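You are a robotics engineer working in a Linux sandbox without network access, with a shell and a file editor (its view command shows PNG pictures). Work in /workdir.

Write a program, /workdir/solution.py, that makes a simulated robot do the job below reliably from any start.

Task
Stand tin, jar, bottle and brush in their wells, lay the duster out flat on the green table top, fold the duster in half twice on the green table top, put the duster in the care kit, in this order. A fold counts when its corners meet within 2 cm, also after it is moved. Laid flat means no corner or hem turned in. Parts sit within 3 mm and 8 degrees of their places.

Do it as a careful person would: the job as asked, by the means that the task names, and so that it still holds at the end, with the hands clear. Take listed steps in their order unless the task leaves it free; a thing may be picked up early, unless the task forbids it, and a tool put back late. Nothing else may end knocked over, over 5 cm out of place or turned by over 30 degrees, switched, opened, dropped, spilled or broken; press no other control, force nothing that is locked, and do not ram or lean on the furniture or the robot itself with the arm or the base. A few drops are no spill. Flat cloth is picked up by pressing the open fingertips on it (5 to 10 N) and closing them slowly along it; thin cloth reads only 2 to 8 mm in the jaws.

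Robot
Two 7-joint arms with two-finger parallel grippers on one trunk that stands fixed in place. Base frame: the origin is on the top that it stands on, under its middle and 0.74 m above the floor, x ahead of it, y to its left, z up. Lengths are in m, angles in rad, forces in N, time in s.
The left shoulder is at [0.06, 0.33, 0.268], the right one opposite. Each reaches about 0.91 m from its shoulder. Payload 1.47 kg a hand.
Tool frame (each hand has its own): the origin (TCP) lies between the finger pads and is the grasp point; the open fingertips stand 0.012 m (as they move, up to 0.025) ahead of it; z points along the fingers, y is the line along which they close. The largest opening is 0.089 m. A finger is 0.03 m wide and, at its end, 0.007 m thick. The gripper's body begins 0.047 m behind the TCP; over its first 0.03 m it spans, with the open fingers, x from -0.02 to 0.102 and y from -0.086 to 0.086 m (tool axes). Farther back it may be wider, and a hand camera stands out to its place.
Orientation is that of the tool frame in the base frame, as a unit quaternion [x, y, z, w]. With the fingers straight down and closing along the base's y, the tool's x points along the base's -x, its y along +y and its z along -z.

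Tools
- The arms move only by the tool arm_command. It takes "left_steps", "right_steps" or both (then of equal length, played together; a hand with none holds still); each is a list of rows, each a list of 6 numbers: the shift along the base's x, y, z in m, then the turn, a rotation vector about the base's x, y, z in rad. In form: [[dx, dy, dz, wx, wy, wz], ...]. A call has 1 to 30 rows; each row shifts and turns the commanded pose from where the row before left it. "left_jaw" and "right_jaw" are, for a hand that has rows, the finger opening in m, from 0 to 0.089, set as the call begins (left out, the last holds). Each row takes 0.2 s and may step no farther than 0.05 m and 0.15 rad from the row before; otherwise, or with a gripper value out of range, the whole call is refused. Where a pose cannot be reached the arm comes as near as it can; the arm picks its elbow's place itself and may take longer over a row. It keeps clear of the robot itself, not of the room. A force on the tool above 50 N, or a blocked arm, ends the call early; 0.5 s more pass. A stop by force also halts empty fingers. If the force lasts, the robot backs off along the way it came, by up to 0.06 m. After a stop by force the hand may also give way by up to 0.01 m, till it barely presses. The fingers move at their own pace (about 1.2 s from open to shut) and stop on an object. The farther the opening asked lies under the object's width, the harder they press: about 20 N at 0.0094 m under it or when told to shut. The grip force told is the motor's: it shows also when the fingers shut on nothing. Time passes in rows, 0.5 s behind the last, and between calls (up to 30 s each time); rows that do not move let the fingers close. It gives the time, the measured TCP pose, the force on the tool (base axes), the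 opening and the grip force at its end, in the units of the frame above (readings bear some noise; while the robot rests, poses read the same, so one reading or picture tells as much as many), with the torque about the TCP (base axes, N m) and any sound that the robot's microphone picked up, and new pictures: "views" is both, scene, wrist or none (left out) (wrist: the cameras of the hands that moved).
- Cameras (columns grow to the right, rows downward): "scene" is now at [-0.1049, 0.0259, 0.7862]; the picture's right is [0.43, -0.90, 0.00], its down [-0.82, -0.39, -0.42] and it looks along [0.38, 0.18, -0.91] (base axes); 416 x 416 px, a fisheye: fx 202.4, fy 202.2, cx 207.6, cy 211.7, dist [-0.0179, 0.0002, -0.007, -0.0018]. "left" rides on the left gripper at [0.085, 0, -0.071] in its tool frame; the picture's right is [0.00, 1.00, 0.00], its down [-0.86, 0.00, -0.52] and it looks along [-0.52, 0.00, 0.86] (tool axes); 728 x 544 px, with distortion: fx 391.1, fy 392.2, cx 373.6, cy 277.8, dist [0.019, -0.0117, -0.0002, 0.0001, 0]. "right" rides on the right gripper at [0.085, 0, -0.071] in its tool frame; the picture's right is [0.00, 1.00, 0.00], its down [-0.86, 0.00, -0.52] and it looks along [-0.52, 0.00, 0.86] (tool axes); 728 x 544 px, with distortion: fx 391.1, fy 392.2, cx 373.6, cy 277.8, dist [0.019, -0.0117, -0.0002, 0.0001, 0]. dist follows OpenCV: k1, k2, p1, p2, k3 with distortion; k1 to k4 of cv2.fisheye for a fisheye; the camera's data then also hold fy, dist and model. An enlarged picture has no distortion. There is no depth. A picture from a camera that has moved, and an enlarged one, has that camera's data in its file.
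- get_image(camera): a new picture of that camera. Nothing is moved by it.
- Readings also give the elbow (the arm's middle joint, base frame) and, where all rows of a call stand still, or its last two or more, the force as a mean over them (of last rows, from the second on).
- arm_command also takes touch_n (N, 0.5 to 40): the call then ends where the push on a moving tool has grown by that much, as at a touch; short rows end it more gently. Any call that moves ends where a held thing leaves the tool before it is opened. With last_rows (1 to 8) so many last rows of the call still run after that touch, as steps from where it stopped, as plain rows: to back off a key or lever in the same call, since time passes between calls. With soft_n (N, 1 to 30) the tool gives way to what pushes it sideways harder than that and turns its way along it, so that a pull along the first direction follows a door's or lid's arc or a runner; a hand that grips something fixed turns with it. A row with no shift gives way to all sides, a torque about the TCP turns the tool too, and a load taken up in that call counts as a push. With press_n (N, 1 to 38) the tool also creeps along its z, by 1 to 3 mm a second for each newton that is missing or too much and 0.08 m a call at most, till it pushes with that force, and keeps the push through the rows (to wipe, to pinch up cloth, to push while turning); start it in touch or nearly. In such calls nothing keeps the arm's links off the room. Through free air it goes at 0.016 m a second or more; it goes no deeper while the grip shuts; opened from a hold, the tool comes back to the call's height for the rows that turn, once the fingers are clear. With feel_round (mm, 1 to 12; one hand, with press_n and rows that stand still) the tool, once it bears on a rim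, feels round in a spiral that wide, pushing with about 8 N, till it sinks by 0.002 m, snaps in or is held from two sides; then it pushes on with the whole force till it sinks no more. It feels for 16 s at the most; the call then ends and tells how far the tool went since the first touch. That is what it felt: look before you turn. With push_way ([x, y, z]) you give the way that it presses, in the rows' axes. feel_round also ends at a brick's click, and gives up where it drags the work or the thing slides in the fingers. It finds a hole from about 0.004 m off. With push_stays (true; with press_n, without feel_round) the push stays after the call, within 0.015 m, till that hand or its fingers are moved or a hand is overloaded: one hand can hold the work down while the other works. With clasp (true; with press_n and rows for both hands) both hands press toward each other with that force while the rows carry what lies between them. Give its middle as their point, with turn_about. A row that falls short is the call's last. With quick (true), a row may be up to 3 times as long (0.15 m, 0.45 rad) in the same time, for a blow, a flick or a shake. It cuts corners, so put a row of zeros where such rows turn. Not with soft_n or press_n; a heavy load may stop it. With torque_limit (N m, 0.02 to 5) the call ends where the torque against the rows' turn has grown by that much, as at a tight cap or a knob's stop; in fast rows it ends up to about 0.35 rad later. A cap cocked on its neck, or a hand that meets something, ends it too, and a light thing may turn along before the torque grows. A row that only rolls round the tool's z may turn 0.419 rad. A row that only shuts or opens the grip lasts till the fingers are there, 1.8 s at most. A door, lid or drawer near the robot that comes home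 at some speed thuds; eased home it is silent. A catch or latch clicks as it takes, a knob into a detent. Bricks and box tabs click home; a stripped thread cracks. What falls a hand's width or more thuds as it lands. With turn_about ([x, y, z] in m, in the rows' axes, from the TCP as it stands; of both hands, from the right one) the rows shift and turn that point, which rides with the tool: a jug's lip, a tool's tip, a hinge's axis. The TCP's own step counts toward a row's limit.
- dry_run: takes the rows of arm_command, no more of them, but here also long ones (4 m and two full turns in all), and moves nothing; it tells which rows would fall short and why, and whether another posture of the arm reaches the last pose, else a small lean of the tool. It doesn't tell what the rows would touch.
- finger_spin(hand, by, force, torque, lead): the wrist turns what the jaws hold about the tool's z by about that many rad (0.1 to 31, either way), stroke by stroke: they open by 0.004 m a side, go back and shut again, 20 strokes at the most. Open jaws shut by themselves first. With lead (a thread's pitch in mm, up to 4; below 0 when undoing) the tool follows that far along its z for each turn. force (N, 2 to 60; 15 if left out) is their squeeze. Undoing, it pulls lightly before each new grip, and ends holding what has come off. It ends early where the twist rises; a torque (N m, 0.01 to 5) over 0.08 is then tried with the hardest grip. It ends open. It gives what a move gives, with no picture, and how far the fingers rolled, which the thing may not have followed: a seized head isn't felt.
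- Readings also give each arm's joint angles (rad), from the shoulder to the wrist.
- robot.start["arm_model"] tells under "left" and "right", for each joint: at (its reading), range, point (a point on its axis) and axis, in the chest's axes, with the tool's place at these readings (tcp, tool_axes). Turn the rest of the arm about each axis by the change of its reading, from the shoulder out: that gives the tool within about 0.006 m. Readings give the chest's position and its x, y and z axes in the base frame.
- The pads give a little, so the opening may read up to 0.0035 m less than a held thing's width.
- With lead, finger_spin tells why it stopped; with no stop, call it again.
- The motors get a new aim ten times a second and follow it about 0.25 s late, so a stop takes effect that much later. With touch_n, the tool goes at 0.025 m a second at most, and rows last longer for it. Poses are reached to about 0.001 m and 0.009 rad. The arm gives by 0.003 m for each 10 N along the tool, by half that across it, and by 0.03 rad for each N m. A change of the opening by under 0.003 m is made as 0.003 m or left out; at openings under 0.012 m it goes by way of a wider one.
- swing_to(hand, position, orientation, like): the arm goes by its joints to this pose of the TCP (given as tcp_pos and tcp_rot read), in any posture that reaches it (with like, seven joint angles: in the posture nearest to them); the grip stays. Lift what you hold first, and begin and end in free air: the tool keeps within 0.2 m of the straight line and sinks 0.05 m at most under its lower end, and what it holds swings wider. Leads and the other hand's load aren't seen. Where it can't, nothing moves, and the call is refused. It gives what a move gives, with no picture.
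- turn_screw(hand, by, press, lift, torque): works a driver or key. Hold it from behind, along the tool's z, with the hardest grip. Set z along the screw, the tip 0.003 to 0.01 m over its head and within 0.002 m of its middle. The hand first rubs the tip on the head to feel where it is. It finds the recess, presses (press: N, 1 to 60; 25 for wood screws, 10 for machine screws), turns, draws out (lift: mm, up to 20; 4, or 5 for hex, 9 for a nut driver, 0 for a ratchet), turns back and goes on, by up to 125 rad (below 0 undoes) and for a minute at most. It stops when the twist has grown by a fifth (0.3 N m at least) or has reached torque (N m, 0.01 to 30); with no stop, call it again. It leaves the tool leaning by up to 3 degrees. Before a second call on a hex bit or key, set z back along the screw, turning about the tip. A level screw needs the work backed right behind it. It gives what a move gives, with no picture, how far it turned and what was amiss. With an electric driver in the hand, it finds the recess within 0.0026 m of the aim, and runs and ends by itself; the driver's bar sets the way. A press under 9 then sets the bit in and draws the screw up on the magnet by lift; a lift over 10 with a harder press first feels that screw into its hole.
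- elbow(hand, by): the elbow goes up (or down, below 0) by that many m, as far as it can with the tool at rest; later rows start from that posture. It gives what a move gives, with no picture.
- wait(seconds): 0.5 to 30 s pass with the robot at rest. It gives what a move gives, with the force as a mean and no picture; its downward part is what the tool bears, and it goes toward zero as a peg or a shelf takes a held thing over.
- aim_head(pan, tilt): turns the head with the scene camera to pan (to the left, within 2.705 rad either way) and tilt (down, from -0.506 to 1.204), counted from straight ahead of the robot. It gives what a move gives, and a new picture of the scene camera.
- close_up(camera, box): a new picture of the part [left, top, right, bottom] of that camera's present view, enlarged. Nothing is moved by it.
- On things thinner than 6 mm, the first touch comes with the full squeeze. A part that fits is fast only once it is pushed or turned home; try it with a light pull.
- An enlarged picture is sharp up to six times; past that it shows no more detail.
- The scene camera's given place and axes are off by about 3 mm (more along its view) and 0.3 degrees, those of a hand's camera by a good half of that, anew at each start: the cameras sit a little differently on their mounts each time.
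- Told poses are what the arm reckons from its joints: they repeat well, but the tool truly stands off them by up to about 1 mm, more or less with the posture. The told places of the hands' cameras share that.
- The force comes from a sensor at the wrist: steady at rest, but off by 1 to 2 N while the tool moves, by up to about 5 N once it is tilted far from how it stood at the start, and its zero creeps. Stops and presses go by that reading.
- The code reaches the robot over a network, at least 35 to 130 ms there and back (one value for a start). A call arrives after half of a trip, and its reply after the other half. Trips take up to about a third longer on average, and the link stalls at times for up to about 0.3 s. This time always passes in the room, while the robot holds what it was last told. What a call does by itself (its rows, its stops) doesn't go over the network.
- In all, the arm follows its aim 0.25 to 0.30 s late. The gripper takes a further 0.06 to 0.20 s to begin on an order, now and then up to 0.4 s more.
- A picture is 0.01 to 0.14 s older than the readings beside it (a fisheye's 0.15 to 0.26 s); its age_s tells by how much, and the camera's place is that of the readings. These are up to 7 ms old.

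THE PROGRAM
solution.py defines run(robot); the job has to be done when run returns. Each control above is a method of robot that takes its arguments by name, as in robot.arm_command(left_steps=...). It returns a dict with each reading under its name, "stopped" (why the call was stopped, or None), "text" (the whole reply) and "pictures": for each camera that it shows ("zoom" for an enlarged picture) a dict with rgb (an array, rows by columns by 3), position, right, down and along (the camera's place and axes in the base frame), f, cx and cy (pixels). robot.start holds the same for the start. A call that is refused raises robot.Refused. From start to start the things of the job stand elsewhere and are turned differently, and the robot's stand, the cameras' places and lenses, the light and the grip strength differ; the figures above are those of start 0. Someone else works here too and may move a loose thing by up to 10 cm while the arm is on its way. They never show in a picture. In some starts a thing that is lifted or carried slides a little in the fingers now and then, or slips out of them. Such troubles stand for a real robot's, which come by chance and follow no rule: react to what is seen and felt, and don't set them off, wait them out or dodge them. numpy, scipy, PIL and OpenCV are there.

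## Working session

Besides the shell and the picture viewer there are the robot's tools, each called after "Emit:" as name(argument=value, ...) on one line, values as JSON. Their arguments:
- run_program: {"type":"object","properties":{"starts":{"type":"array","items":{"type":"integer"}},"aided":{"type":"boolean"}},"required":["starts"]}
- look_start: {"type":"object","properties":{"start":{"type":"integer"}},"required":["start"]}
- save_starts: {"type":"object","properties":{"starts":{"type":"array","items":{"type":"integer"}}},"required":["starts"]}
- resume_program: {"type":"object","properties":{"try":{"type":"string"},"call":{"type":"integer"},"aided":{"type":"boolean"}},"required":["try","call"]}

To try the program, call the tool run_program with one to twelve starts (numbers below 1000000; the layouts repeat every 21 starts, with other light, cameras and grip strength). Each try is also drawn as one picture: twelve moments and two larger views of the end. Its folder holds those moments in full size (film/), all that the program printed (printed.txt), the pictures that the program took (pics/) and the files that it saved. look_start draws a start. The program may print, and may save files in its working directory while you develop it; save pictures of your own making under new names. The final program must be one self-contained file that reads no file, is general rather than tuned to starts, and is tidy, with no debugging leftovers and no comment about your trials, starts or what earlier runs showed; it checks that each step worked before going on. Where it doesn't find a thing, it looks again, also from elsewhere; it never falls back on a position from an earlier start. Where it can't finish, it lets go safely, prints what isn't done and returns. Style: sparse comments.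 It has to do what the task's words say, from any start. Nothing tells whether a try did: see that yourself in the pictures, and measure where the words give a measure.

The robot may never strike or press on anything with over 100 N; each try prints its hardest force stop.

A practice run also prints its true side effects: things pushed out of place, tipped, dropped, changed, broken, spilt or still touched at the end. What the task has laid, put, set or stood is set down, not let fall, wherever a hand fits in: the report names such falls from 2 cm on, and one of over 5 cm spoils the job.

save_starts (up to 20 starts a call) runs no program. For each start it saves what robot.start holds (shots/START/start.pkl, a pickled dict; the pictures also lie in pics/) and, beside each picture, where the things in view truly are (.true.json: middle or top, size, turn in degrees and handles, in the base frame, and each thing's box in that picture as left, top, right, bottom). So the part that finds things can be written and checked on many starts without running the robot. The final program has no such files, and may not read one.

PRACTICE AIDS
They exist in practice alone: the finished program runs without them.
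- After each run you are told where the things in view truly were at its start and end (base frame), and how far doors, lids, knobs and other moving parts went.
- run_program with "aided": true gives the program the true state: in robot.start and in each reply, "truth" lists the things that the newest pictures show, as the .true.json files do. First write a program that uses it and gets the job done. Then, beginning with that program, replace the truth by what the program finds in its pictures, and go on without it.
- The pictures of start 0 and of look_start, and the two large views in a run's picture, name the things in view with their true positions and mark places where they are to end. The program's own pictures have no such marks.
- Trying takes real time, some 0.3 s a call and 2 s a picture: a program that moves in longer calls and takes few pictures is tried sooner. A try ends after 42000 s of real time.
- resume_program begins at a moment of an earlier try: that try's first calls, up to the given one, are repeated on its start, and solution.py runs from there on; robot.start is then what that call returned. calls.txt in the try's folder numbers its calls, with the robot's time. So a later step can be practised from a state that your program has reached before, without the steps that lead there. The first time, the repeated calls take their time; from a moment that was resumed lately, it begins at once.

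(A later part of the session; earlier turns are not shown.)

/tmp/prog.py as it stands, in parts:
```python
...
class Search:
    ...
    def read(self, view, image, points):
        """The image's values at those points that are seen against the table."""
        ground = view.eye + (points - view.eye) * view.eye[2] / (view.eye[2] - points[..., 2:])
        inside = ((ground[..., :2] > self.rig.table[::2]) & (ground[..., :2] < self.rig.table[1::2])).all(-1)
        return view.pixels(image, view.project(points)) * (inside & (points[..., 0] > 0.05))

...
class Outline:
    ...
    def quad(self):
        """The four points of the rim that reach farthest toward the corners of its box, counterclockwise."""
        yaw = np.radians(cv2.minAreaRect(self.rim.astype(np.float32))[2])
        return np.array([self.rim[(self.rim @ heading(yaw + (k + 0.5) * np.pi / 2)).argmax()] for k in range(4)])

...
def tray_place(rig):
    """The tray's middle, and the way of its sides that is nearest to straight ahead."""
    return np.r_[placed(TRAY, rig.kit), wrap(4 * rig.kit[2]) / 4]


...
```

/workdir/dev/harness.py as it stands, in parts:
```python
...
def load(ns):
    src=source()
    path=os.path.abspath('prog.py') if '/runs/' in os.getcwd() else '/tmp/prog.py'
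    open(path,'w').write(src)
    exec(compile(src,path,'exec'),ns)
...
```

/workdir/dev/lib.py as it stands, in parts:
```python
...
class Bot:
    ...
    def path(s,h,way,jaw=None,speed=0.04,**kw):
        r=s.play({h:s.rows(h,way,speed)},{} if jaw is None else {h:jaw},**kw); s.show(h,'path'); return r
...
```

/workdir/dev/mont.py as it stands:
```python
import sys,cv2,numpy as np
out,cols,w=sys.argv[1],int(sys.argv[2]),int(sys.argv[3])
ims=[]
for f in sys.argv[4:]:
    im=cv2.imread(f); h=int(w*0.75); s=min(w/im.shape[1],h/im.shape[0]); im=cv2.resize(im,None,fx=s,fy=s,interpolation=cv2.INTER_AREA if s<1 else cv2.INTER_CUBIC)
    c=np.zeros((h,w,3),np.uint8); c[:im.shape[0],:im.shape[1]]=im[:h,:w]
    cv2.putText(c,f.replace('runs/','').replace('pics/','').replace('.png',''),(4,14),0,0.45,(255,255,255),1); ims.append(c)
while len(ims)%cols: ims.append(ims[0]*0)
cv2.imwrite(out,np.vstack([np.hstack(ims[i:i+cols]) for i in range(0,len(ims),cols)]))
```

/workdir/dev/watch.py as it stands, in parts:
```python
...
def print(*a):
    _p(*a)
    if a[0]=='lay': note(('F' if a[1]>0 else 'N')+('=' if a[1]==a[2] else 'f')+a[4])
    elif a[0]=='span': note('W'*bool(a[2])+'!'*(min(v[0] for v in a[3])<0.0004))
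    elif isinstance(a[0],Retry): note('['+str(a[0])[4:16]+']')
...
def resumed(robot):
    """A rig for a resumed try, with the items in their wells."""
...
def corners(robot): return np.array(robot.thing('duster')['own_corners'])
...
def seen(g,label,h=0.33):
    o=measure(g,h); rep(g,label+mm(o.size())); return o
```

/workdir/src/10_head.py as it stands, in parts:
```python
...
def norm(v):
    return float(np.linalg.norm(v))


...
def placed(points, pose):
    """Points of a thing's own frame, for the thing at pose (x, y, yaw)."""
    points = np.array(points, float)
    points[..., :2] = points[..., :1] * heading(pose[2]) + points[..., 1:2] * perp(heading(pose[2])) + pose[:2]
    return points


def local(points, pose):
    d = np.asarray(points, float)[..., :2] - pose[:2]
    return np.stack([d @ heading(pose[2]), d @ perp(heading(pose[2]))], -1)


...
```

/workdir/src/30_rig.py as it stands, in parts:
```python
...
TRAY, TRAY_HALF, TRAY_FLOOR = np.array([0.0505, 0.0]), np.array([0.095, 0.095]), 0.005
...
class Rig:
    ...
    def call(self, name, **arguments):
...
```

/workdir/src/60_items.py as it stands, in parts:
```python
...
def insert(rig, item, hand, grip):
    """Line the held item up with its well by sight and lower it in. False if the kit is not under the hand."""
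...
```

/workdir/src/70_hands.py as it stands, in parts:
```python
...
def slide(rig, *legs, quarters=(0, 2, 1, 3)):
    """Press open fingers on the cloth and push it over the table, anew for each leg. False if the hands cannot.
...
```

View /workdir/runs/145_start236/film.png

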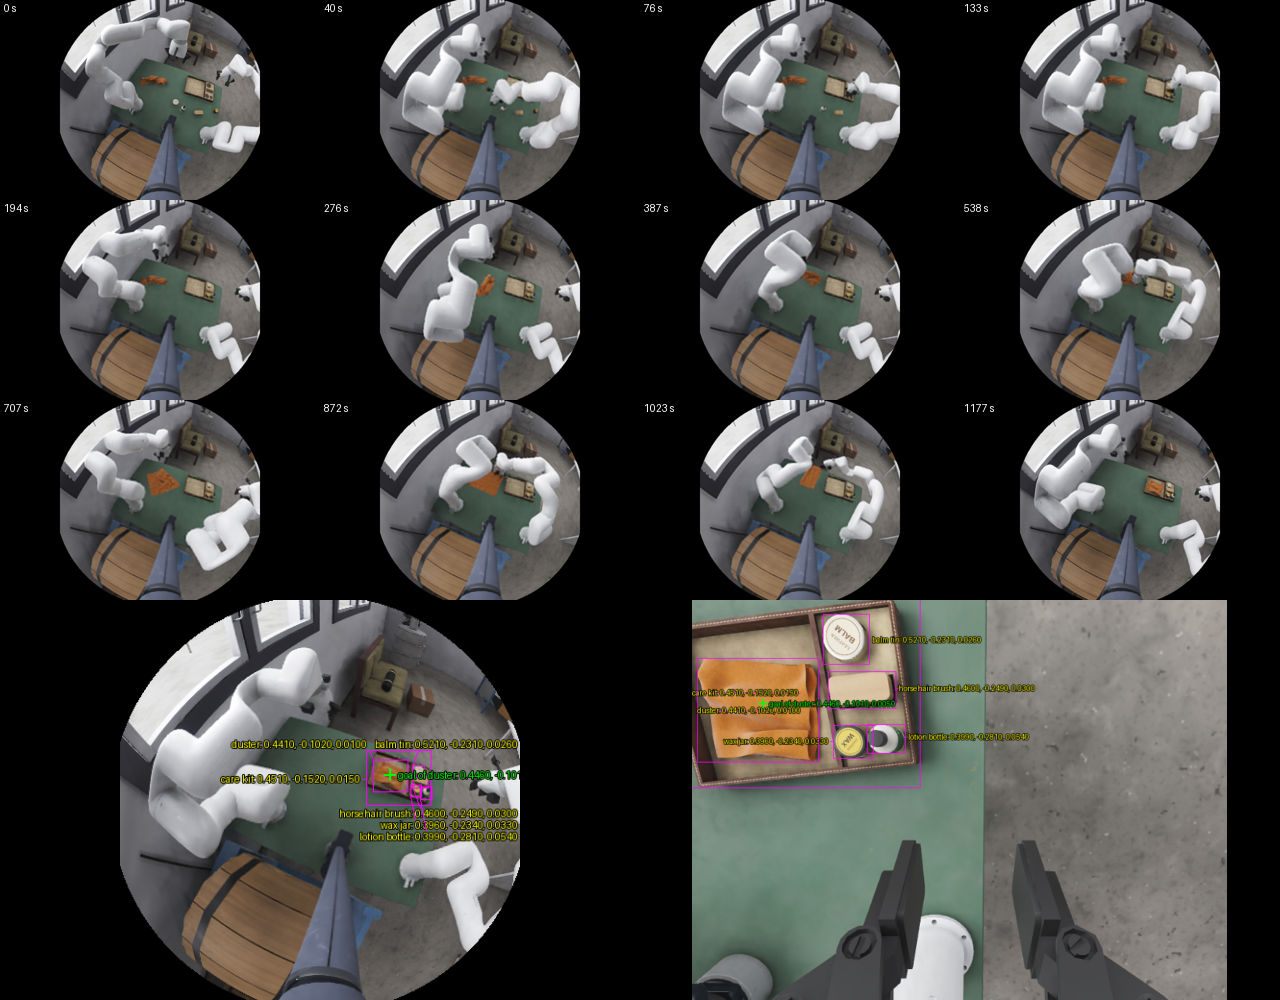

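```bash
cd /workdir && cp solution.py /tmp/solution145.py && cp -r src /tmp/src145 && cat dev/build.py; sed -n 1,200p src/50_lookout.py; tail -22 runs/145_start232/calls.txt | tr '\n' ';'
```

```text
"""build.py [body.py]: writes a self-contained solution.py; with a body, wrapped in the logging of dev/."""
import sys,re; sys.path.insert(0,'/workdir/dev')
import harness
s=harness.source()
if len(sys.argv)>1:
    h=open('/workdir/dev/harness.py').read(); w=open('/workdir/dev/watch.py').read()
    spy=h[h.index('class Spy'):h.index('def rec(')]+h[h.index('def quiet'):]
    spy=re.sub(r"        if 'arm_model' not in s.start:\n.*\n","",spy)
    w=w[:w.index('def start(')].replace('harness.','')+w[w.index('def corners('):w.index('def true_pair')]+w[w.index('def mm('):]
    s+='\n\nimport os, pickle, time\nnp.set_printoptions(precision=4, suppress=True, linewidth=170)\n'+spy+w+open(sys.argv[1]).read()
open('/workdir/solution.py','w').write(s); compile(s,'solution.py','exec')
# ---------------------------------------------------------------- finding things

PARKED = {"left": ([0.36, 0.24, 0.33], down(0.0, 0.35)), "right": ([0.33, -0.385, 0.33], down(0.0, 0.35))}
OUTLOOKS = [("right", [0.33, -0.2, 0.42], down(0.0, 0.05)), ("right", [0.37, -0.2, 0.36], down(0.0, 0.55)),
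            ("right", [0.27, -0.06, 0.33], down(0.6, 0.1)), ("right", [0.3, -0.36, 0.3], down(-0.2, -0.1)),
            ("left", [0.36, 0.2, 0.38], down(0.0, 0.1)), ("right", [0.45, -0.2, 0.3], down(1.2, 0.3)),
            ("right", [0.4, -0.25, 0.3], down(-1.2, 0.3))]


class Lookout(Rig):
    def __init__(self, robot):
        super().__init__(robot)
        self.poses, self.filled, self.doubted, self.mounts = {}, set(), set(), {}
        self.cloth, self.green, self.ply = np.zeros((0, 2)), False, 0.0015
        self.chance = np.random.default_rng(0)

    def view(self, reply, camera):
        view = View(reply["pictures"][camera], self.mounts.get(camera, np.zeros(6)), camera)
        return view.behind(np.vstack([self.body(hand) for hand in HANDS] + [TRUNK]))

    def look(self, camera):
        return self.view(self.call("get_image", camera=camera), camera)

    def close_up(self, view, point):
        half = np.array([64, 48])
        middle = np.clip(view.project(point), half, np.array(view.grey.shape[::-1]) - half - 1).astype(int)
        reply = self.call("close_up", camera=view.camera, box=np.r_[middle - half, middle + half].tolist())
        return View(reply["pictures"]["zoom"], view.mount, view.camera, view.gain)

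    def extend_table(self, view):
        grid = plan_grid([0.3, 0.0], 0.8, 0.005)
        self.green = self.green | ndimage.binary_opening(view.sample("table", at(grid, 0.0))[0] > 0.7, iterations=3)
        labels = ndimage.label(ndimage.binary_dilation(self.green, iterations=10))[0] * self.green
        points = grid[self.green & (labels == np.bincount(labels[self.green], minlength=1).argmax())]
        if len(points) > 4000:
            self.table = np.percentile(points, [0.3, 99.7], axis=0).T.ravel()

    def find_edge(self, view):
        """Note where the green ends in a view from above, along the lines that nothing lies on."""
        xs = self.table[1] + np.arange(-0.04, 0.03, 0.0005)
        points = at(np.stack(np.meshgrid(xs, np.arange(-0.15, 0.45, 0.004)), -1), 0.0)
        (green, seen), cloth = view.sample("table", points), view.sample("orange", points)[0]
        free = (seen.min(1) > 0.99) & (cloth.max(1) < 0.5) & (green[:, :20].min(1) > 0.5) & (green[:, -10:].max(1) < 0.5)
        if free.sum() > 20 and view.eye[0] < self.table[1] - 0.03:
            self.edges.append(np.median(xs[(green[free] > 0.5).sum(1)]))

    def find_table(self):
        self.extend_table(self.view(self.state, "scene"))
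        for pan in (0.0, 0.7, -0.7):
            if self.table is None:
                self.extend_table(self.view(self.call("aim_head", pan=pan, tilt=1.15), "scene"))
        if self.table is None:
            raise GiveUp("the green table top is not in sight")

    def table_grid(self, cell):
        x0, x1, y0, y1 = self.table
        return plan_grid([(x0 + x1) / 2, (y0 + y1) / 2], [(x1 - x0) / 2 + 0.02, (y1 - y0) / 2 + 0.02], cell)

    def park(self, hand):
        return self.arrived(hand, *PARKED[hand], 0.02) or self.travel(hand, *PARKED[hand])

    def outlook(self, hand, p, R):
        parked = self.park(other(hand))
        if not self.travel(hand, p, R) or not parked:
            self.park(other(hand))
            self.travel(hand, p, R)
        return self.look(hand)

    def fit_kit(self, view):
        """The kit's pose as this view has it, or None; the known pose follows."""
        view = view.behind([s for spheres in self.things.values() for s in spheres])

        def guesses():
            if self.kit is not None:
                yield self.kit
            for _, place in match(view, KIT_PATCHES, 0.19, np.arange(90) * np.pi / 45, self.table_grid(0.004)):
                yield place

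        best = None, None, 0.0, 0
        for guess in guesses():
            fit = fit_edges(view, lambda eye: kit_edges(eye, self.filled), *upright(guess, guess[2]),
                            [0.01, 0.01, 0.005, 0.005, 0.005, 0.1], (16, 16, 8, 4, 3))
            if fit[2] > best[2] and (fit[2] > 0.6 and fit[3] > 45 or fit[2] > 0.5 and fit[3] > 120):
                best = fit
            if best[2] > 0.8:
                break
        p, R = best[:2]
        if p is None:
            return None
        self.kit = np.r_[p[:2], angle_of(R[:, 0])]
        for item in (item for item in ITEMS if item.name in self.filled):
            self.note(item, upright(placed(item.well, self.kit), self.kit[2], WELL_FLOOR))
        return p, R

    def calibrate(self, hand, spot):
        """Find how the hand's camera sits on its mount, from views of the kit with the wrist turned."""
        corners, sightings = at(INSERT / 2 + 0.1 * heading(np.arange(4) * np.pi / 2).T, INSERT_TOP), []
        for turn in (0.0, 1.4, -1.4):
            if self.travel(hand, at(spot, 0.19), down(self.arms[hand].bearing(spot) + turn)):
                view = self.look(hand)
                kit = self.fit_kit(view)
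                if kit:
                    sightings.append((view, (corners @ kit[1].T + kit[0] - view.eye) @ view.axes))

        def misses(x):
            seen = [view.eye + (x[:3] + c @ turned(x[3:6]).T) @ view.axes.T for view, c in sightings]
            return np.r_[(np.array(seen) - placed(corners, x[6:])).ravel() / 0.0004, x[:6] / 0.003]

        if sightings:
            fit = least_squares(misses, np.r_[np.zeros(6), self.kit])
            if np.abs(fit.fun[:-6]).max() < 7:
                self.mounts[hand], self.kit = fit.x[:6], fit.x[6:]

    def note(self, item, pose):
        self.poses[item.name], self.things[item.name] = pose, item.spheres(*pose)

    def forget(self, item):
        self.poses.pop(item.name, None)
        self.things.pop(item.name, None)

    def find(self, view, item, grid):
        """Where the item stands upright in this view, on the table or in the kit; None if it is not seen."""
        best, pose = 0.0, None
        known = self.poses.get(item.name)
        places = match(view, item.patches, 0.06, item.yaws, grid, count=4)
        for score, place in places + ([(0.5, np.r_[known[0][:2], angle_of(known[1][:, 0])])] if known else []):
            if score < 0.2 or place[0] < 0.0:
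                continue
            base = 0.0
            if self.kit is not None and box(KIT_HALF)(local(place[:2], self.kit)):
                base = WELL_FLOOR if box(INSERT_HALF, INSERT)(local(place[:2], self.kit)) else TRAY_FLOOR
            ray = at(place, item.height) - view.eye
            guess = upright(place[:2] + ray[:2] * base / ray[2], place[2], base)
            p, R, share, count = fit_edges(view, item.edges, *guess, [0.005, 0.005, 0.003, 0.005, 0.005, 0.1], (10, 5, 3))
            if share > 0.6 and count >= 24 and share + 0.3 * score > best:
                best, pose = share + 0.3 * score, upright(p, angle_of(R[:, 0]), base)
        return pose

    def survey(self, wanted):
        """Look over the table till the kit and the wanted items are found."""
        missing = {item.name for item in wanted} | {"kit"}
        for number, outlook in enumerate(OUTLOOKS):
            view = self.outlook(*outlook)
            self.extend_table(view)
            if "kit" in missing and self.fit_kit(view):
                missing.remove("kit")
            for item in ITEMS:
                if item.name not in self.filled and (number == 0 or item.name in missing):
                    pose = self.find(view, item, self.table_grid(0.002))
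                    if pose:
                        self.note(item, pose)
                        missing.discard(item.name)
            if number == 0:
                grid = self.table_grid(0.01)
                orange = view.sample("orange", at(grid, 0.015))[0] > 0.5
                self.cloth = grid[orange & ndimage.binary_dilation(ndimage.binary_erosion(orange, iterations=2), iterations=6)]
            if not missing:
                break
        return missing


523 1060.2 s arm_command;524 1066.8 s arm_command;525 1068.2 s arm_command;526 1069.6 s arm_command;527 1074.6 s swing_to;528 1075.9 s arm_command;529 1076.0 s get_image;530 1077.9 s arm_command;531 1079.1 s arm_command;532 1081.5 s arm_command;533 1083.1 s arm_command;534 1084.7 s arm_command;535 1085.9 s arm_command;536 1087.3 s arm_command;537 1089.3 s arm_command;538 1089.3 s get_image;539 1089.6 s close_up;540 1092.6 s arm_command;541 1094.6 s arm_command;542 1094.7 s get_image;543 1096.2 s arm_command;544 1099.0 s arm_command;
```

```bash
cd /workdir && cat dev/harness.py; cat dev/watch.py; cat dev/exp.py | head -40; ls shots | tr '\n' ' '
```

```text
"""Loads the program from src/ and wraps the robot to log and record."""
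import glob, pickle, time, sys, os
import numpy as np, cv2
np.set_printoptions(precision=4, suppress=True, linewidth=170)
def source():
    return ''.join(open(f).read() for f in sorted(glob.glob('/workdir/src/*.py')))
def load(ns):
    src=source()
    path=os.path.abspath('prog.py') if '/runs/' in os.getcwd() else '/tmp/prog.py'
    open(path,'w').write(src)
    exec(compile(src,path,'exec'),ns)
class Spy:
    def __init__(s,robot,loud=False):
        s.loud=loud; s.robot=robot; s.Refused=robot.Refused; s.start=dict(robot.start); s.n=0; s.t0=time.time(); s.tag=''; s.truth=s.start.get('truth'); s.last=s.start; s.k=0
        if 'arm_model' not in s.start:
            s.start['arm_model']=pickle.load(open('/workdir/shots/0/start.pkl','rb'))['arm_model']
        os.makedirs('rec',exist_ok=True)
    def __getattr__(s,name):
        def f(**kw):
            try: r=getattr(s.robot,name)(**kw)
            except s.Refused as e:
                open('trace.txt','a').write(f'   REFUSED {name} {str(e)[:300]}\n'); raise
            s.n+=1; s.last={**s.last,**r}
            if r.get('truth'): s.truth=r['truth']
            extra=[l for l in r['text'].split('\n') if not l.startswith(('clock','left_','right_','chest','head','hardest','stops so','left joints','right joints'))]
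            hs=[h for h in('left','right') if h+'_steps' in kw or kw.get('hand')==h]
            opts={k:(round(v,4) if isinstance(v,float) else v) for k,v in kw.items() if k not in('left_steps','right_steps','like','position','orientation','hand','box')}
            msg=f"[{s.n} t={r.get('clock')} {time.time()-s.t0:.0f}s] {name} {opts}"
            for h in hs:
                if h+'_tcp_pos' in r: msg+=f" {h[0].upper()} n={len(kw.get(h+'_steps',[]))} p={r[h+'_tcp_pos']} F={r[h+'_contact_force']} o={r[h+'_opening']}/{r[h+'_finger_force']}"
            if extra and name not in('get_image','close_up'): msg+='\n      > '+' | '.join(extra).replace("the force on the tool changed by as much as was asked; the commanded pose now lies on the row's line, as far along as the tool got","touch")[:400]
            for c,p in r.get('pictures',{}).items():
                s.k+=1; fn=f'rec/{s.n:03d}_{c}'
                cv2.imwrite(fn+'.png',p['rgb'][...,::-1])
                pickle.dump(({k:v for k,v in p.items() if k!='rgb'},{k:v for k,v in s.last.items() if k not in('pictures','text','arm_model')},s.tag),open(fn+'.pkl','wb'))
                for t in r.get('truth',[]):
                    if t['name']=='duster' and s.tag.startswith('cloth'): msg+=f"\n      cloth {t['own_corners']} open {t['lies_open']} top {t['top_z']} "+str({k:v for k,v in t.items() if k not in('own_corners','lies_open','top_z','name','corners','centre','box')})
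            (print(msg,flush=True) if s.loud else 0); open('trace.txt','a').write(msg+'\n'+''.join(f"      q{h[0]} {r.get(h+'_joint angles')}\n" for h in hs))
            return r
        return f
    def thing(s,name):
        return next(t for t in s.truth if name in t['name'])
def rec(fn):
    p,st,tag=pickle.load(open(fn[:-4]+'.pkl','rb')); p['rgb']=np.ascontiguousarray(cv2.imread(fn[:-4]+'.png')[...,::-1]); return p,st,tag
def quiet(ns):
    def p(*a): open('trace.txt','a').write('## '+' '.join(str(x) for x in a)+'\n')
    ns['print']=p
# wraps the cloth steps to log what they saw and chose
import pickle, os
harness.quiet(globals())
LOG=[]
def sides_of(quad): return np.linalg.norm(np.roll(quad,-1,0)-quad,axis=1)
def _truth(rig):
    try: return rig.robot.thing('duster')
    except Exception: return None
def _wrap():
    G=globals(); o0=G['overlook']
    def overlook(rig,*a,**k):
        o=o0(rig,*a,**k); t=_truth(rig); cam=[c for c in rig.state['pictures']][0]
        LOG.append(dict(kit=rig.kit,table=rig.table,mask=np.packbits(o.mask),grid=(o.grid[0,0],o.mask.shape),pic=f'rec/{rig.robot.n:03d}_{cam}.png',n=rig.robot.n,rim=o.rim,area=o.area,corners=[(c.point,c.inward,c.quality) for c in o.corners],truth=t,marks=[],note=''))
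        print(f'look n={rig.robot.n} area {o.area/SIDE**2:.3f} sides',(sides_of(o.quad())*1000).round().astype(int),t and t['lies_open'],((o.shortfalls()*1000).round(),(o.widths().min(1)*1000).round(),(o.widths().max(1)*1000).round()) if o.area>0.9*SIDE**2 else ''); save(); return o
    G['overlook']=overlook
    p0=G['pinch']
    def pinch(rig,slides,force,*a,**k):
        if LOG: LOG[-1]['marks']+=[(h,tips(rig,h)[:2]) for h in slides]
        r=p0(rig,slides,force,*a,**k); print('pinched n=',rig.robot.n,[rig.opening(h) for h in slides]); note(' '.join(f'{h[0]}{rig.opening(h)*1000:.1f}'+'w'*(rig.state[h+'_finger_force']<12) for h in slides)); return r
    G['pinch']=pinch
    d0=G['spread']
    def spread(rig,*a):
        ok=d0(rig,*a)
        if not ok: note('x')
        return ok
    G['spread']=spread
    t0=G['tighten']
    def tighten(rig,*a):
        s=t0(rig,*a); note(f's{s*1000:.0f}'); return s
    G['tighten']=tighten
_p=print
def print(*a):
    _p(*a)
    if a[0]=='lay': note(('F' if a[1]>0 else 'N')+('=' if a[1]==a[2] else 'f')+a[4])
    elif a[0]=='span': note('W'*bool(a[2])+'!'*(min(v[0] for v in a[3])<0.0004))
    elif isinstance(a[0],Retry): note('['+str(a[0])[4:16]+']')
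def note(s):
    if LOG: LOG[-1]['note']+=' '+s; save()
def save(): pickle.dump(LOG,open('log.pkl','wb'))
_wrap()
def start(robot):
    robot=harness.Spy(robot); g=Lookout(robot); return robot,g
def resumed(robot):
    """A rig for a resumed try, with the items in their wells."""
    import json
    robot,g=start(robot); robot.tag='cloth'; i=int(os.getcwd().split('start')[-1])%21
    f=pickle.load(open(f'/workdir/shots/{i}/start.pkl','rb')); st=g.state; g.state=f; g.find_table(); g.state=st
    T=json.load(open(f'/workdir/shots/{i}/pics/000_scene.true.json')); T=T if isinstance(T,list) else T.get('things',T)
    k=[t for t in T if t['name']=='care kit' and 'centre' in t][0]; g.kit=np.r_[k['centre'][:2],np.radians(k['yaw'])]
    for it in ITEMS: g.filled.add(it.name); g.note(it,upright(placed(it.well,g.kit),g.kit[2],WELL_FLOOR))
    return robot,g
def snap(g,*cams):
    keep=g.state.get('pictures')
    for c in cams: g.call('get_image',camera=c)
    g.state['pictures']=keep
def zoom(g,pt,half=45):
    v=g.look('scene'); u=v.project(np.array(pt)); g.call('close_up',camera='scene',box=[int(u[0]-half),int(u[1]-half),int(u[0]+half),int(u[1]+half)])
def corners(robot): return np.array(robot.thing('duster')['own_corners'])
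def true_pair(o,robot,which):
    C=corners(robot)[:,:2]; k=np.argsort(C[:,0]); k=k[:2] if which=='near' else k[2:] if which=='far' else which
    return [min(o.corners,key=lambda c:norm(c.point-C[i])) for i in k]
def meet(robot):
    C=corners(robot); d=cdist(C,C)*1000
    pairs=min(([d[0,1],d[2,3]],[d[0,3],d[1,2]]),key=max)
    return f'pairs {np.round(pairs).astype(int).tolist()} all {d.max():.0f} top {robot.thing("duster")["top_z"]}'
def check(g,label,h=0.36):
    o=measure(g,h); r=cv2.minAreaRect(o.rim.astype(np.float32))[1]; m=meet(g.robot)
    print(label,'n=',g.robot.n,m,'box',np.round(np.array(r)*1000)); note(m[6:].split(' top')[0].replace(' ','')); return o
def stage(g,label,hands):
    snap(g,'scene'); p=np.mean([tips(g,h) for h in hands],0)
    print(label,np.round(p*1000).astype(int).tolist(),str(np.round((corners(g.robot)-at(p,0))*1000).astype(int).tolist()).replace(' ',''),(sides_of(corners(g.robot))*1000).round(),[round(float(g.aims[h][1][2,0]),2) for h in hands])
def stepwise():
    def hang_and_lay(rig,errands,outline,way,force,reach):
        if not errands or not get_ready(rig,errands): return False
        stage(rig,'over',HANDS); take_up(rig,errands,force,tries=2); stage(rig,'pinch',HANDS); S=stops_of(errands)
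        play(rig,*S[3:-5],step=0.02); stage(rig,'hang',HANDS)
        play(rig,*S[-5:-1],step=0.02)
        rig.cloth=np.mean([tips(rig,h)[:2] for h in HANDS],0)[None]-0.055*way; tip_over(rig,way,reach); return True
    globals()['hang_and_lay']=hang_and_lay
def rel(g,label,pic=False,half=40):
    p=np.mean([tips(g,h) for h in HANDS],0)
    if pic: zoom(g,p*[1,1,0.5]+[-0.02,0,0],half)
    else: snap(g,'scene')
    print(label,np.round(p*1000).astype(int).tolist(),str(np.round((corners(g.robot)-at(p,0))*1000).astype(int).tolist()).replace(' ',''))
def both(g,d,step=0.02,**k):
    play(g,{h:(g.aims[h][0]+d,g.aims[h][1]) for h in HANDS},step=step,**k)
def wzoom(g,hand,pt,half=0.03):
    v=g.look(hand); u=v.project(np.array(pt)); h=half*v.focal[0]/norm(pt-v.eye)
    g.call('close_up',camera=hand,box=[int(max(0,u[0]-h)),int(max(0,u[1]-h)),int(min(727,u[0]+h)),int(min(543,u[1]+h))])
def cs(g,label):
    snap(g,'scene'); C=corners(g.robot); print(label,str(np.round(C*1000).astype(int).tolist()).replace(' ',''),(sides_of(C)*1000).round())
def pair_stops(g,way,path):
    """rigid pair from where it is: (centre xy, z, roll)"""
    mid=np.mean([tips(g,h) for h in HANDS],0); base=g.__dict__.setdefault('base',None) or {h:(g.aims[h][0]-mid,g.aims[h][1]) for h in HANDS}; g.base=base
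    S=[]
    for xy,z,roll in path:
        T=turned(at(roll*perp(way),0.0)); S.append({h:(at(np.array(xy),z)+T@base[h][0],T@base[h][1]) for h in HANDS})
    return S
def withdraw(g,jaw=0.02):
    g.glide({h:[(g.aims[h][0]-d*g.aims[h][1][:,2]+z*UP,g.aims[h][1]) for d,z in ((0,0),(0,0),(0.01,0),(0.02,0),(0.035,0),(0.06,0.01),(0.08,0.03))] for h in HANDS},{h:jaw for h in HANDS})
def wipe_in(g,y,roll=0.55,top=0.17):
    X=g.table[1]; way=np.array([-1.,0]); g.base=None
    S=pair_stops(g,way,[((X+0.015,y),top,roll),((X+0.01,y),0.06,roll),((X-0.05,y),0.03,roll),((X-0.17,y),0.016,roll),((X-0.19,y),0.012,roll)])
    play(g,*S[:2],step=0.02); rel(g,'beyond'); play(g,*S[2:],step=0.02); rel(g,'landed'); withdraw(g); g.cloth=np.array([[X-0.13,y]])
def mm(v): return str(np.round(np.array(v)*1000).astype(int).tolist()).replace(' ','')
def rep(g,label,way=None):
    C=corners(g.robot); D3=cdist(C,C)*1000; D2=cdist(C[:,:2],C[:,:2])*1000
    if D2.max()>150:
        pr=min(([(0,1),(2,3)],[(0,3),(1,2)]),key=lambda p:max(D2[a] for a in p)); s=' '.join(f'{a}{b}:{D2[a,b]:.0f}/{D3[a,b]:.0f}{mm(C[a]-C[b])}' for a,b in pr)
    else: s=f'{D2.max():.0f}/{D3.max():.0f} {mm(C-C.mean(0)*[1,1,0])}'
    print(label,s,'top',g.robot.thing('duster')['top_z']); note(label+' '+s.split(' [')[0][:30]); return C
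def seen(g,label,h=0.33):
    o=measure(g,h); rep(g,label+mm(o.size())); return o
def setup(robot):
    robot=harness.Spy(robot); g=Lookout(robot); robot.tag='cloth'
    g.table=np.array([-0.09,0.59,-0.45,0.475]); g.kit=np.array([0.446,-0.211,1.55])
    harness.quiet(globals())
    return robot,g
def corners(robot): return np.array(robot.thing('duster')['own_corners'])
def now(g,hands=HANDS): return {h:g.aims[h] for h in hands}
def snap(g,*cams):
    for c in cams or ('scene',): g.call('get_image',camera=c)
def things_from_truth(g,robot):
    for it in ITEMS:
        try: t=robot.thing(it.name); g.note(it,upright(t['centre'][:2],np.radians(t['yaw'])+np.pi/2,t['foot_top_z'][0]))
        except StopIteration: pass
def zoomat(g,cam,pt,half=120):
    u=View(g.state['pictures'][cam]).project(at(pt,0.0)); u=np.clip(u,[half,half*0.75],[728-half,544-half*0.75])
    keep=g.state['pictures']
    g.call('close_up',camera=cam,box=[int(u[0]-half),int(u[1]-half*0.75),int(u[0]+half),int(u[1]+half*0.75)]); g.state['pictures']=keep
def overhead(g,c,h=0.44,hand='left'):
    for yaw in (0.0,-0.4,0.4,-0.8):
        R=down(yaw,0.5); p=at(c,h)-R@[0.085,0,-0.071]-at(0.03*heading(yaw),0)
        if g.park(other(hand)) and g.travel(hand,p,R,0.089): break
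    snap(g,hand)
def why(g,paths,opening=0.01):
    q={h:g.joints(h) for h in HANDS}
    for k,poses in enumerate(zip(*paths.values())):
        for h,pose in zip(paths,poses):
            q[h]=g.arms[h].advance(q[h],*pose)
            if q[h] is None: return f'row {k} {h} no ik'
        for h in paths:
            arm=g.arms[h]; upper,lower,tool=arm.spheres(q[h],opening); partner=g.body(other(h),q[other(h)],opening); moving=np.vstack([upper[5:],lower,tool])
            T=dict(slack=(arm.slack(q[h])-0.04)/10,wall=g.table[3]-0.005-(moving[:,1]+moving[:,3]).max(),far=g.table[1]+0.12-(tool[:,0]+tool[:,3]).max(),trunk=gap(moving,TRUNK)-0.015,partner=gap(moving,partner)-0.005,
                   self=gap(np.vstack([lower[3:],tool]),upper[:9])-0.01,things=gap(tool,np.vstack(list(g.things.values())))-0.004 if g.things else 1,ground=(tool[:,2]-tool[:,3]*0.9-g.ground(tool)).min()+0.002,low=(lower[:,2]-lower[:,3]).min()-0.05)
            bad={n:round(float(v),4) for n,v in T.items() if v<0}
            if bad: return f'row {k} {h} {bad} q={q[h].round(2)} p={poses[0][0].round(3)}'
def terms(g,h,q,opening,partner=NOBODY):
    arm=g.arms[h]; upper,lower,tool=arm.spheres(q,opening); moving=np.vstack([upper[5:],lower,tool])
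    T=dict(slack=(arm.slack(q)-0.04)/10,wall=g.table[3]-0.005-(moving[:,1]+moving[:,3]).max(),far=g.table[1]+0.12-(tool[:,0]+tool[:,3]).max(),trunk=gap(moving,TRUNK)-0.015,partner=gap(moving,partner)-0.005,
           self=gap(np.vstack([lower[3:],tool]),upper[:9])-0.01,things=gap(tool,np.vstack(list(g.things.values())))-0.004 if g.things else 1,ground=(tool[:,2]-tool[:,3]*0.9-g.ground(tool)).min()+0.002,low=(lower[:,2]-lower[:,3]).min()-0.05,
           q2=abs(q[1])-0.25 if h=='left' else 1)
    return {n:round(float(v),4) for n,v in T.items() if v<0}
0 1 10 11 12 13 14 15 16 17 18 19 2 20 21 22 23 3 4 42 43 5 6 7 8 9 
```

```bash
cd /workdir && cat > solution.py <<'EOF'
import sys; sys.path.insert(0,'/workdir/dev')
import harness; harness.load(globals())
exec(open('/workdir/dev/watch.py').read())
exec(open('/workdir/dev/now.py').read())
EOF
cat > dev/now.py <<'EOF'
def pat_at(g,o,near,inset,quarters):
    place=tray_place(g); c=local(min(o.quad(),key=lambda p:norm(p-near)),place); spot=c-np.sign(c)*inset
    return slide(g,[[*placed(spot,place),place[2]]]*2,quarters=quarters)
def run(robot):
    robot,g=resumed(robot); g.berth=0.008; g.cloth=placed(TRAY,g.kit)[None]
    o=seen(g,'before'); near=corners(robot).mean(0)[:2]
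    print('pat',pat_at(g,o,near,[0.025,0.062],(0,2))); o=seen(g,'patA')
    g.call('wait',seconds=10); o=seen(g,'later')
    print('pat',pat_at(g,o,near,[0.062,0.025],(1,3))); o=seen(g,'patB')
EOF
python - <<'EOF'
import sys; sys.path.insert(0,'/workdir'); import os; os.chdir('/tmp'); import solution
EOF
```

```text
(no output)
```

Emit:
resume_program(try="145_start232", call=538, aided=true)

```text
start 232: the program ran to its end; ended at 1136 s after 25 calls; force stops 0; side effects: none; picture: runs/146_start232/film.png
truly, at the start (base frame, m): care kit middle [0.402, -0.195, 0.015], turned 93.0 degrees; horsehair brush middle [0.241, -0.336, 0.018], turned 10.0 degrees; balm tin middle [0.185, -0.089, 0.014], turned 56.0 degrees; wax jar middle [0.176, -0.27, 0.021], turned 160.0 degrees; lotion bottle middle [0.192, -0.184, 0.042], turned -40.0 degrees; duster middle [0.291, 0.143, 0.018], its own corners [[0.34, 0.034, 0.001], [0.328, 0.132, 0.005], [0.19, 0.223, 0.001], [0.312, 0.133, 0.045]], 19% lying open; green table top top [0.2, 0.062, 0.0], turned 0.0 degrees; care kit top [0.399, -0.145, 0.005], turned 93.0 degrees
truly, at the end (base frame, m): care kit middle [0.402, -0.196, 0.015], turned 93.0 degrees; horsehair brush middle [0.407, -0.294, 0.03], turned -177.0 degrees; balm tin middle [0.469, -0.279, 0.026], turned -4.0 degrees; wax jar middle [0.343, -0.276, 0.033], turned 119.0 degrees; lotion bottle middle [0.344, -0.321, 0.054], turned -174.0 degrees; duster middle [0.39, -0.147, 0.01], its own corners [[0.342, -0.223, 0.017], [0.339, -0.217, 0.016], [0.336, -0.217, 0.006], [0.341, -0.222, 0.013]], 24% lying open; green table top top [0.2, 0.062, 0.0], turned 0.0 degrees; care kit top [0.399, -0.145, 0.005], turned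 93.0 degrees
```

```bash
cd /workdir; grep -v "^      q" runs/146_start232/trace.txt | cut -c1-230; python dev/mont.py /tmp/m.png 2 728 runs/146_start232/rec/*left.png
```

```text
[1 t=1090.2 1s] arm_command {'left_jaw': 0.089} L n=1 p=[0.3505, -0.1452, 0.2301] F=[1.2, 0.3, 0.4] o=0.0887/0.1
[2 t=None 1s] get_image {'camera': 'left'}
      cloth [[0.341, -0.22, 0.025], [0.339, -0.216, 0.023], [0.336, -0.217, 0.008], [0.34, -0.221, 0.021]] open 0.24 top 0.029 {}
## look n=2 area 0.241 sides [131 139 141 133] 0.24 
## before[144,153] 6/18 [[2,-2,25],[0,3,23],[-3,2,8],[1,-3,21]] top 0.029
[3 t=1092.3 3s] arm_command {'left_jaw': 0.08} L n=4 p=[0.3601, -0.1614, 0.1705] F=[1.2, -0.3, -0.1] o=0.0799/0.0
[4 t=1093.7 4s] arm_command {'left_jaw': 0.08} L n=3 p=[0.3605, -0.1597, 0.0748] F=[1.0, 0.1, 0.1] o=0.0799/0.0
[5 t=1096.0 8s] arm_command {'touch_n': 6} L n=5 p=[0.3611, -0.1596, 0.0318] F=[0.7, -0.2, 1.2] o=0.0799/0.6
[6 t=1097.6 14s] arm_command {'press_n': 5, 'push_way': [0, 0, -1]} L n=5 p=[0.3612, -0.1596, 0.0265] F=[1.4, 0.5, 1.2] o=0.0799/0.4
[7 t=1099.2 22s] arm_command {'press_n': 5, 'push_way': [0, 0, -1]} L n=5 p=[0.3611, -0.1602, 0.025] F=[1.4, 0.8, 5.0] o=0.0805/1.4
[8 t=1100.8 32s] arm_command {'press_n': 5, 'push_way': [0, 0, -1]} L n=5 p=[0.3611, -0.1602, 0.025] F=[1.5, 0.7, 4.9] o=0.0805/1.5
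[9 t=1102.0 39s] arm_command {'press_n': 5, 'push_way': [0, 0, -1]} L n=3 p=[0.361, -0.1599, 0.0251] F=[1.5, 0.3, 5.0] o=0.0805/1.9
[10 t=1103.5 43s] arm_command {} L n=4 p=[0.3592, -0.1592, 0.0772] F=[0.8, -0.1, 0.2] o=0.0799/0.1
## pat True
[11 t=1105.5 44s] arm_command {'left_jaw': 0.089} L n=6 p=[0.348, -0.1477, 0.2313] F=[1.0, 0.2, 0.9] o=0.0887/0.0
[12 t=None 45s] get_image {'camera': 'left'}
      cloth [[0.341, -0.222, 0.017], [0.338, -0.216, 0.016], [0.336, -0.216, 0.006], [0.34, -0.221, 0.013]] open 0.24 top 0.027 {}
## look n=12 area 0.241 sides [129 140 139 132] 0.24 
## patA[143,155] 8/13 [[2,-3,17],[-1,3,16],[-3,3,6],[1,-2,13]] top 0.027
[13 t=1116.4 50s] wait {'seconds': 10}
[14 t=1117.2 51s] arm_command {'left_jaw': 0.089} L n=1 p=[0.347, -0.1456, 0.2306] F=[0.7, 0.2, 0.1] o=0.0887/0.1
[15 t=None 52s] get_image {'camera': 'left'}
      cloth [[0.341, -0.222, 0.017], [0.338, -0.216, 0.016], [0.336, -0.216, 0.006], [0.34, -0.221, 0.013]] open 0.24 top 0.027 {}
## look n=15 area 0.240 sides [130 140 140 131] 0.24 
## later[143,154] 8/13 [[2,-3,17],[-1,3,16],[-3,3,6],[1,-2,13]] top 0.027
[16 t=1121.2 54s] arm_command {'left_jaw': 0.08} L n=14 p=[0.4003, -0.1912, 0.1698] F=[0.8, 0.5, 0.1] o=0.0799/0.0
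[17 t=1122.5 55s] arm_command {'left_jaw': 0.08} L n=3 p=[0.401, -0.191, 0.0769] F=[0.8, 0.0, 0.0] o=0.0799/0.1
[18 t=1123.5 56s] elbow {'by': 0.0228} L n=0 p=[0.4006, -0.1912, 0.0772] F=[0.8, 0.4, 0.2] o=0.0799/0.1
[19 t=1125.9 58s] arm_command {'touch_n': 6} L n=5 p=[0.4002, -0.1915, 0.0326] F=[1.1, 0.4, 0.3] o=0.0799/0.2
[20 t=1127.4 63s] arm_command {'press_n': 5, 'push_way': [0, 0, -1]} L n=5 p=[0.401, -0.1921, 0.0251] F=[0.4, 1.1, 5.0] o=0.0808/1.5
[21 t=1129.0 68s] arm_command {'press_n': 5, 'push_way': [0, 0, -1]} L n=5 p=[0.4009, -0.1922, 0.025] F=[0.5, 1.0, 4.8] o=0.0808/2.2
[22 t=1130.2 72s] arm_command {'press_n': 5, 'push_way': [0, 0, -1]} L n=3 p=[0.4006, -0.1919, 0.0252] F=[0.8, 0.3, 5.1] o=0.0808/2.1
[23 t=1131.6 75s] arm_command {} L n=4 p=[0.4002, -0.1913, 0.0795] F=[0.8, 0.7, 0.3] o=0.0799/0.0
## pat True
[24 t=1135.5 77s] arm_command {'left_jaw': 0.089} L n=16 p=[0.3472, -0.1446, 0.2309] F=[0.9, 0.5, 0.5] o=0.0887/0.0
[25 t=None 78s] get_image {'camera': 'left'}
      cloth [[0.342, -0.223, 0.017], [0.339, -0.217, 0.016], [0.336, -0.217, 0.006], [0.341, -0.222, 0.013]] open 0.24 top 0.026 {}
## look n=25 area 0.243 sides [132 142 140 130] 0.24 
## patB[144,155] 8/14 [[3,-3,17],[-1,3,16],[-4,3,6],[2,-2,13]] top 0.026
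```

View /tmp/m.png

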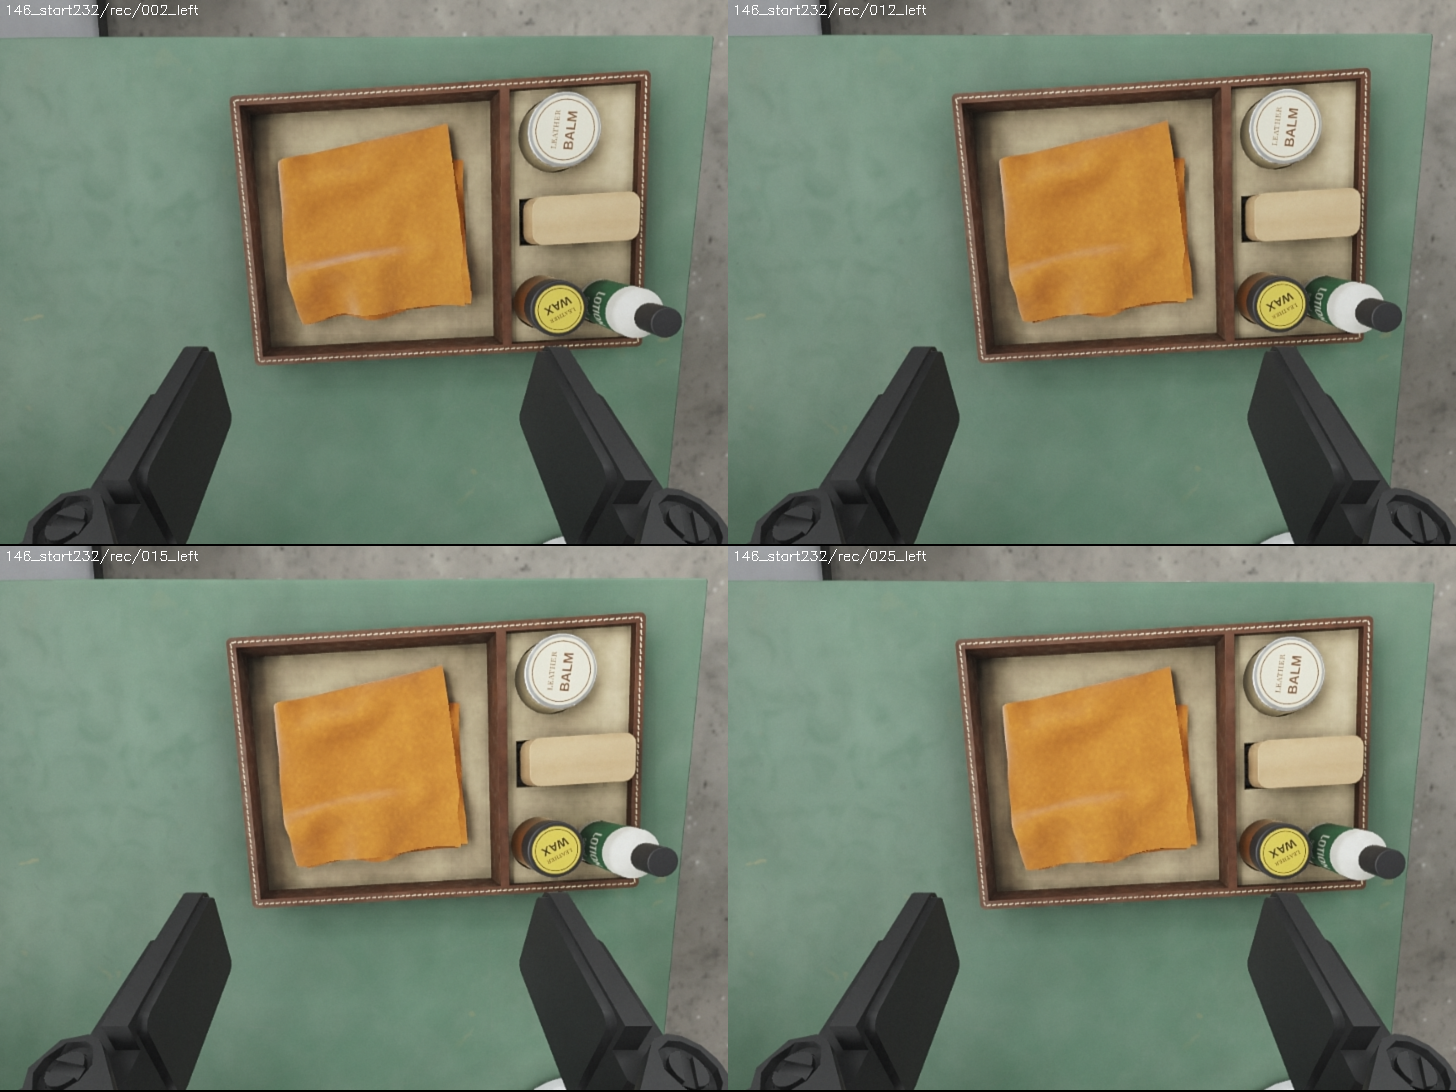

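```bash
cd /workdir && cat > dev/now.py <<'EOF'
def pat_at(g,o,near,inset,quarters):
    place=tray_place(g); c=local(min(o.quad(),key=lambda p:norm(p-near)),place); spot=c-np.sign(c)*inset
    return slide(g,[[*placed(spot,place),place[2]]]*2,quarters=quarters)
def run(robot):
    robot,g=resumed(robot); g.berth=0.008; g.cloth=placed(TRAY,g.kit)[None]
    o=seen(g,'before'); near=corners(robot).mean(0)[:2]
    print('pat',pat_at(g,o,near,[0.062,0.025],(1,3))); o=seen(g,'patB')
    print('pat',pat_at(g,o,near,[0.015,0.052],(0,2))); o=seen(g,'patTip')
    print('pat',pat_at(g,o,near,[0.045,0.062],(0,2))); o=seen(g,'patDeep')
EOF
python - <<'EOF'
L=[l.split() for l in open('/workdir/runs/145_start236/calls.txt') if l[0].isdigit()]
prev=0;out=''
for l in L:
    t=float(l[1]); n=l[3]
    if int(l[0])>80:
        out+=(f'\n[{l[0]} t={t:.0f}] IMG ' if n=='get_image' else f"{'' if n=='arm_command' else n[:2]}{t-prev:.1f} ")
    prev=t
print(out)
EOF
ls runs/145_start236/pics | grep png | sort -n | tr '\n' ' '; cat runs/145_start236/pics/602_right.json
```

```text
1.3 2.1 
[83 t=124] IMG 1.5 
[85 t=126] IMG 6.5 
[87 t=133] IMG 1.2 
[89 t=134] IMG 1.0 
[91 t=135] IMG 1.0 
[93 t=136] IMG 2.7 1.5 1.3 1.0 
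[98 t=143] IMG 3.0 
[100 t=146] IMG 3.3 2.1 el1.1 1.3 
[105 t=154] IMG 3.0 
[107 t=157] IMG 5.3 
[109 t=162] IMG 3.4 el1.2 4.1 
[113 t=171] IMG sw4.9 1.4 5.4 sw4.2 0.8 5.8 sw4.2 0.9 sw1.6 0.8 5.2 sw4.2 0.8 5.9 sw4.4 0.8 sw5.5 0.9 1.4 2.8 1.6 2.2 2.8 6.3 1.6 1.9 6.8 0.9 el1.1 2.1 1.6 1.7 1.7 1.6 1.7 1.6 1.7 1.9 2.4 
[153 t=276] IMG 7.1 1.4 2.4 1.7 1.6 1.7 1.1 el1.2 6.7 2.2 1.5 2.4 
[166 t=308] IMG 2.7 el1.1 3.0 3.7 2.6 3.7 1.6 1.7 2.8 6.3 1.6 6.3 1.6 1.9 1.5 1.6 1.6 1.9 5.4 0.8 0.9 0.8 0.9 0.9 0.8 0.9 3.7 1.6 1.7 1.7 1.7 1.6 1.7 1.6 1.9 3.8 2.5 
[204 t=390] IMG 5.0 sw2.4 0.9 sw4.5 0.8 1.7 3.3 1.7 1.6 2.7 6.2 1.7 2.6 3.9 0.9 0.8 0.9 0.8 4.8 el1.1 1.2 1.7 1.6 1.9 1.6 1.6 1.8 1.7 1.9 6.7 1.0 4.8 
[237 t=466] IMG 18.8 1.4 2.4 1.7 1.6 1.7 2.6 0.8 el1.1 2.9 0.9 el1.1 4.3 1.5 2.3 
[253 t=511] IMG sw6.1 1.4 7.3 1.2 1.8 2.8 1.6 1.7 3.1 1.8 3.9 el1.1 1.0 0.9 0.8 0.9 0.8 0.9 4.7 1.7 1.6 2.1 1.8 1.7 1.6 1.7 2.0 6.8 1.1 3.5 el1.1 1.5 el1.1 1.2 1.4 2.4 1.6 1.7 1.6 1.9 1.1 1.4 el1.2 2.2 
[298 t=602] IMG 3.8 3.4 2.0 el1.1 2.4 1.7 1.6 1.7 5.2 el1.2 3.2 2.7 2.4 1.6 1.7 1.6 2.7 1.7 1.7 1.2 sw3.0 0.9 2.5 
[322 t=653] IMG 8.8 el1.1 1.3 1.5 2.4 1.7 1.6 1.7 6.8 4.9 1.1 0.8 el1.1 1.7 0.9 6.4 
[339 t=697] IMG 9.7 el1.2 0.9 el1.3 0.8 sw4.7 1.4 el1.4 1.5 2.7 1.6 1.8 3.0 2.0 4.4 0.8 0.9 0.8 0.9 0.8 0.9 3.9 1.6 1.7 1.6 1.7 1.6 1.7 1.6 1.9 3.6 3.3 
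[372 t=765] IMG 5.1 el1.1 0.9 4.7 el1.7 1.6 3.2 1.6 2.2 1.7 6.8 1.3 4.8 2.3 1.7 1.7 1.6 6.9 1.5 2.9 2.4 1.7 1.6 1.7 2.7 2.4 2.5 1.6 1.7 1.6 3.0 1.4 4.9 2.5 
[407 t=852] IMG 7.8 4.0 2.4 2.4 1.6 1.7 1.7 1.6 2.3 3.9 2.3 
[419 t=884] IMG 4.9 el1.1 5.5 sw4.0 1.3 2.7 
[426 t=903] IMG 6.7 1.6 1.3 1.9 1.3 5.6 2.2 1.3 1.2 1.3 1.2 7.0 3.5 2.4 6.3 2.3 2.1 el1.1 0.8 el1.1 1.6 
[448 t=957] IMG cl0.4 cl0.5 5.8 1.4 2.4 1.7 1.6 1.7 5.3 1.5 2.1 
[460 t=982] IMG 2.6 el1.1 1.2 el1.1 5.1 3.8 2.6 
[468 t=999] IMG 6.1 2.5 1.2 1.3 1.5 5.7 1.4 1.3 1.2 0.9 1.3 6.9 3.1 2.4 5.3 2.5 el1.1 0.9 el1.0 2.1 
[489 t=1049] IMG cl0.5 8.6 1.4 2.4 1.7 1.6 1.7 5.3 1.5 2.6 
[500 t=1077] IMG 4.2 el1.1 1.8 el1.1 5.3 4.1 2.7 
[508 t=1097] IMG 6.7 1.7 1.2 1.3 1.2 5.7 1.5 1.8 1.9 0.7 1.1 7.1 1.9 el1.1 2.1 el1.1 5.4 2.5 2.7 4.7 el1.1 1.7 
[531 t=1153] IMG 2.0 1.5 2.4 1.6 1.7 1.3 1.4 1.9 
[540 t=1167] IMG cl0.5 3.3 2.0 
[544 t=1173] IMG 1.8 2.1 
000_left.png 000_right.png 000_scene.png 008_right.png 011_right.png 013_right.png 016_right.png 019_right.png 022_right.png 025_right.png 028_right.png 030_right.png 032_right.png 034_right.png 036_right.png 044_right.png 046_right.png 049_right.png 052_right.png 055_right.png 057_right.png 059_right.png 062_right.png 068_right.png 070_right.png 073_right.png 076_right.png 079_right.png 082_right.png 084_right.png 086_right.png 092_right.png 095_right.png 098_right.png 102_right.png 104_right.png 107_right.png 109_right.png 111_right.png 113_right.png 119_right.png 121_right.png 127_left.png 129_left.png 132_left.png 137_left.png 185_left.png 199_left.png 242_left.png 278_left.png 296_left.png 344_left.png 369_left.png 387_left.png 422_left.png 459_left.png 472_left.png 479_left.png 502_left.png 503_zoom.png 504_zoom.png 515_left.png 523_left.png 545_left.png 546_zoom.png 557_left.png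 565_left.png 589_left.png 598_left.png 599_zoom.png 602_right.png {"position": [0.5371, -0.1737, 0.261], "right": [0.3098, -0.9508, 0.0013], "down": [-0.8132, -0.2643, 0.5185], "along": [-0.4926, -0.1617, -0.855], "f": 391.1, "cx": 373.6, "cy": 277.8, "fy": 392.2, "dist": [0.019, -0.0117, -0.0002, 0.0001, 0], "model": "radial", "age_s": 0.017}
```

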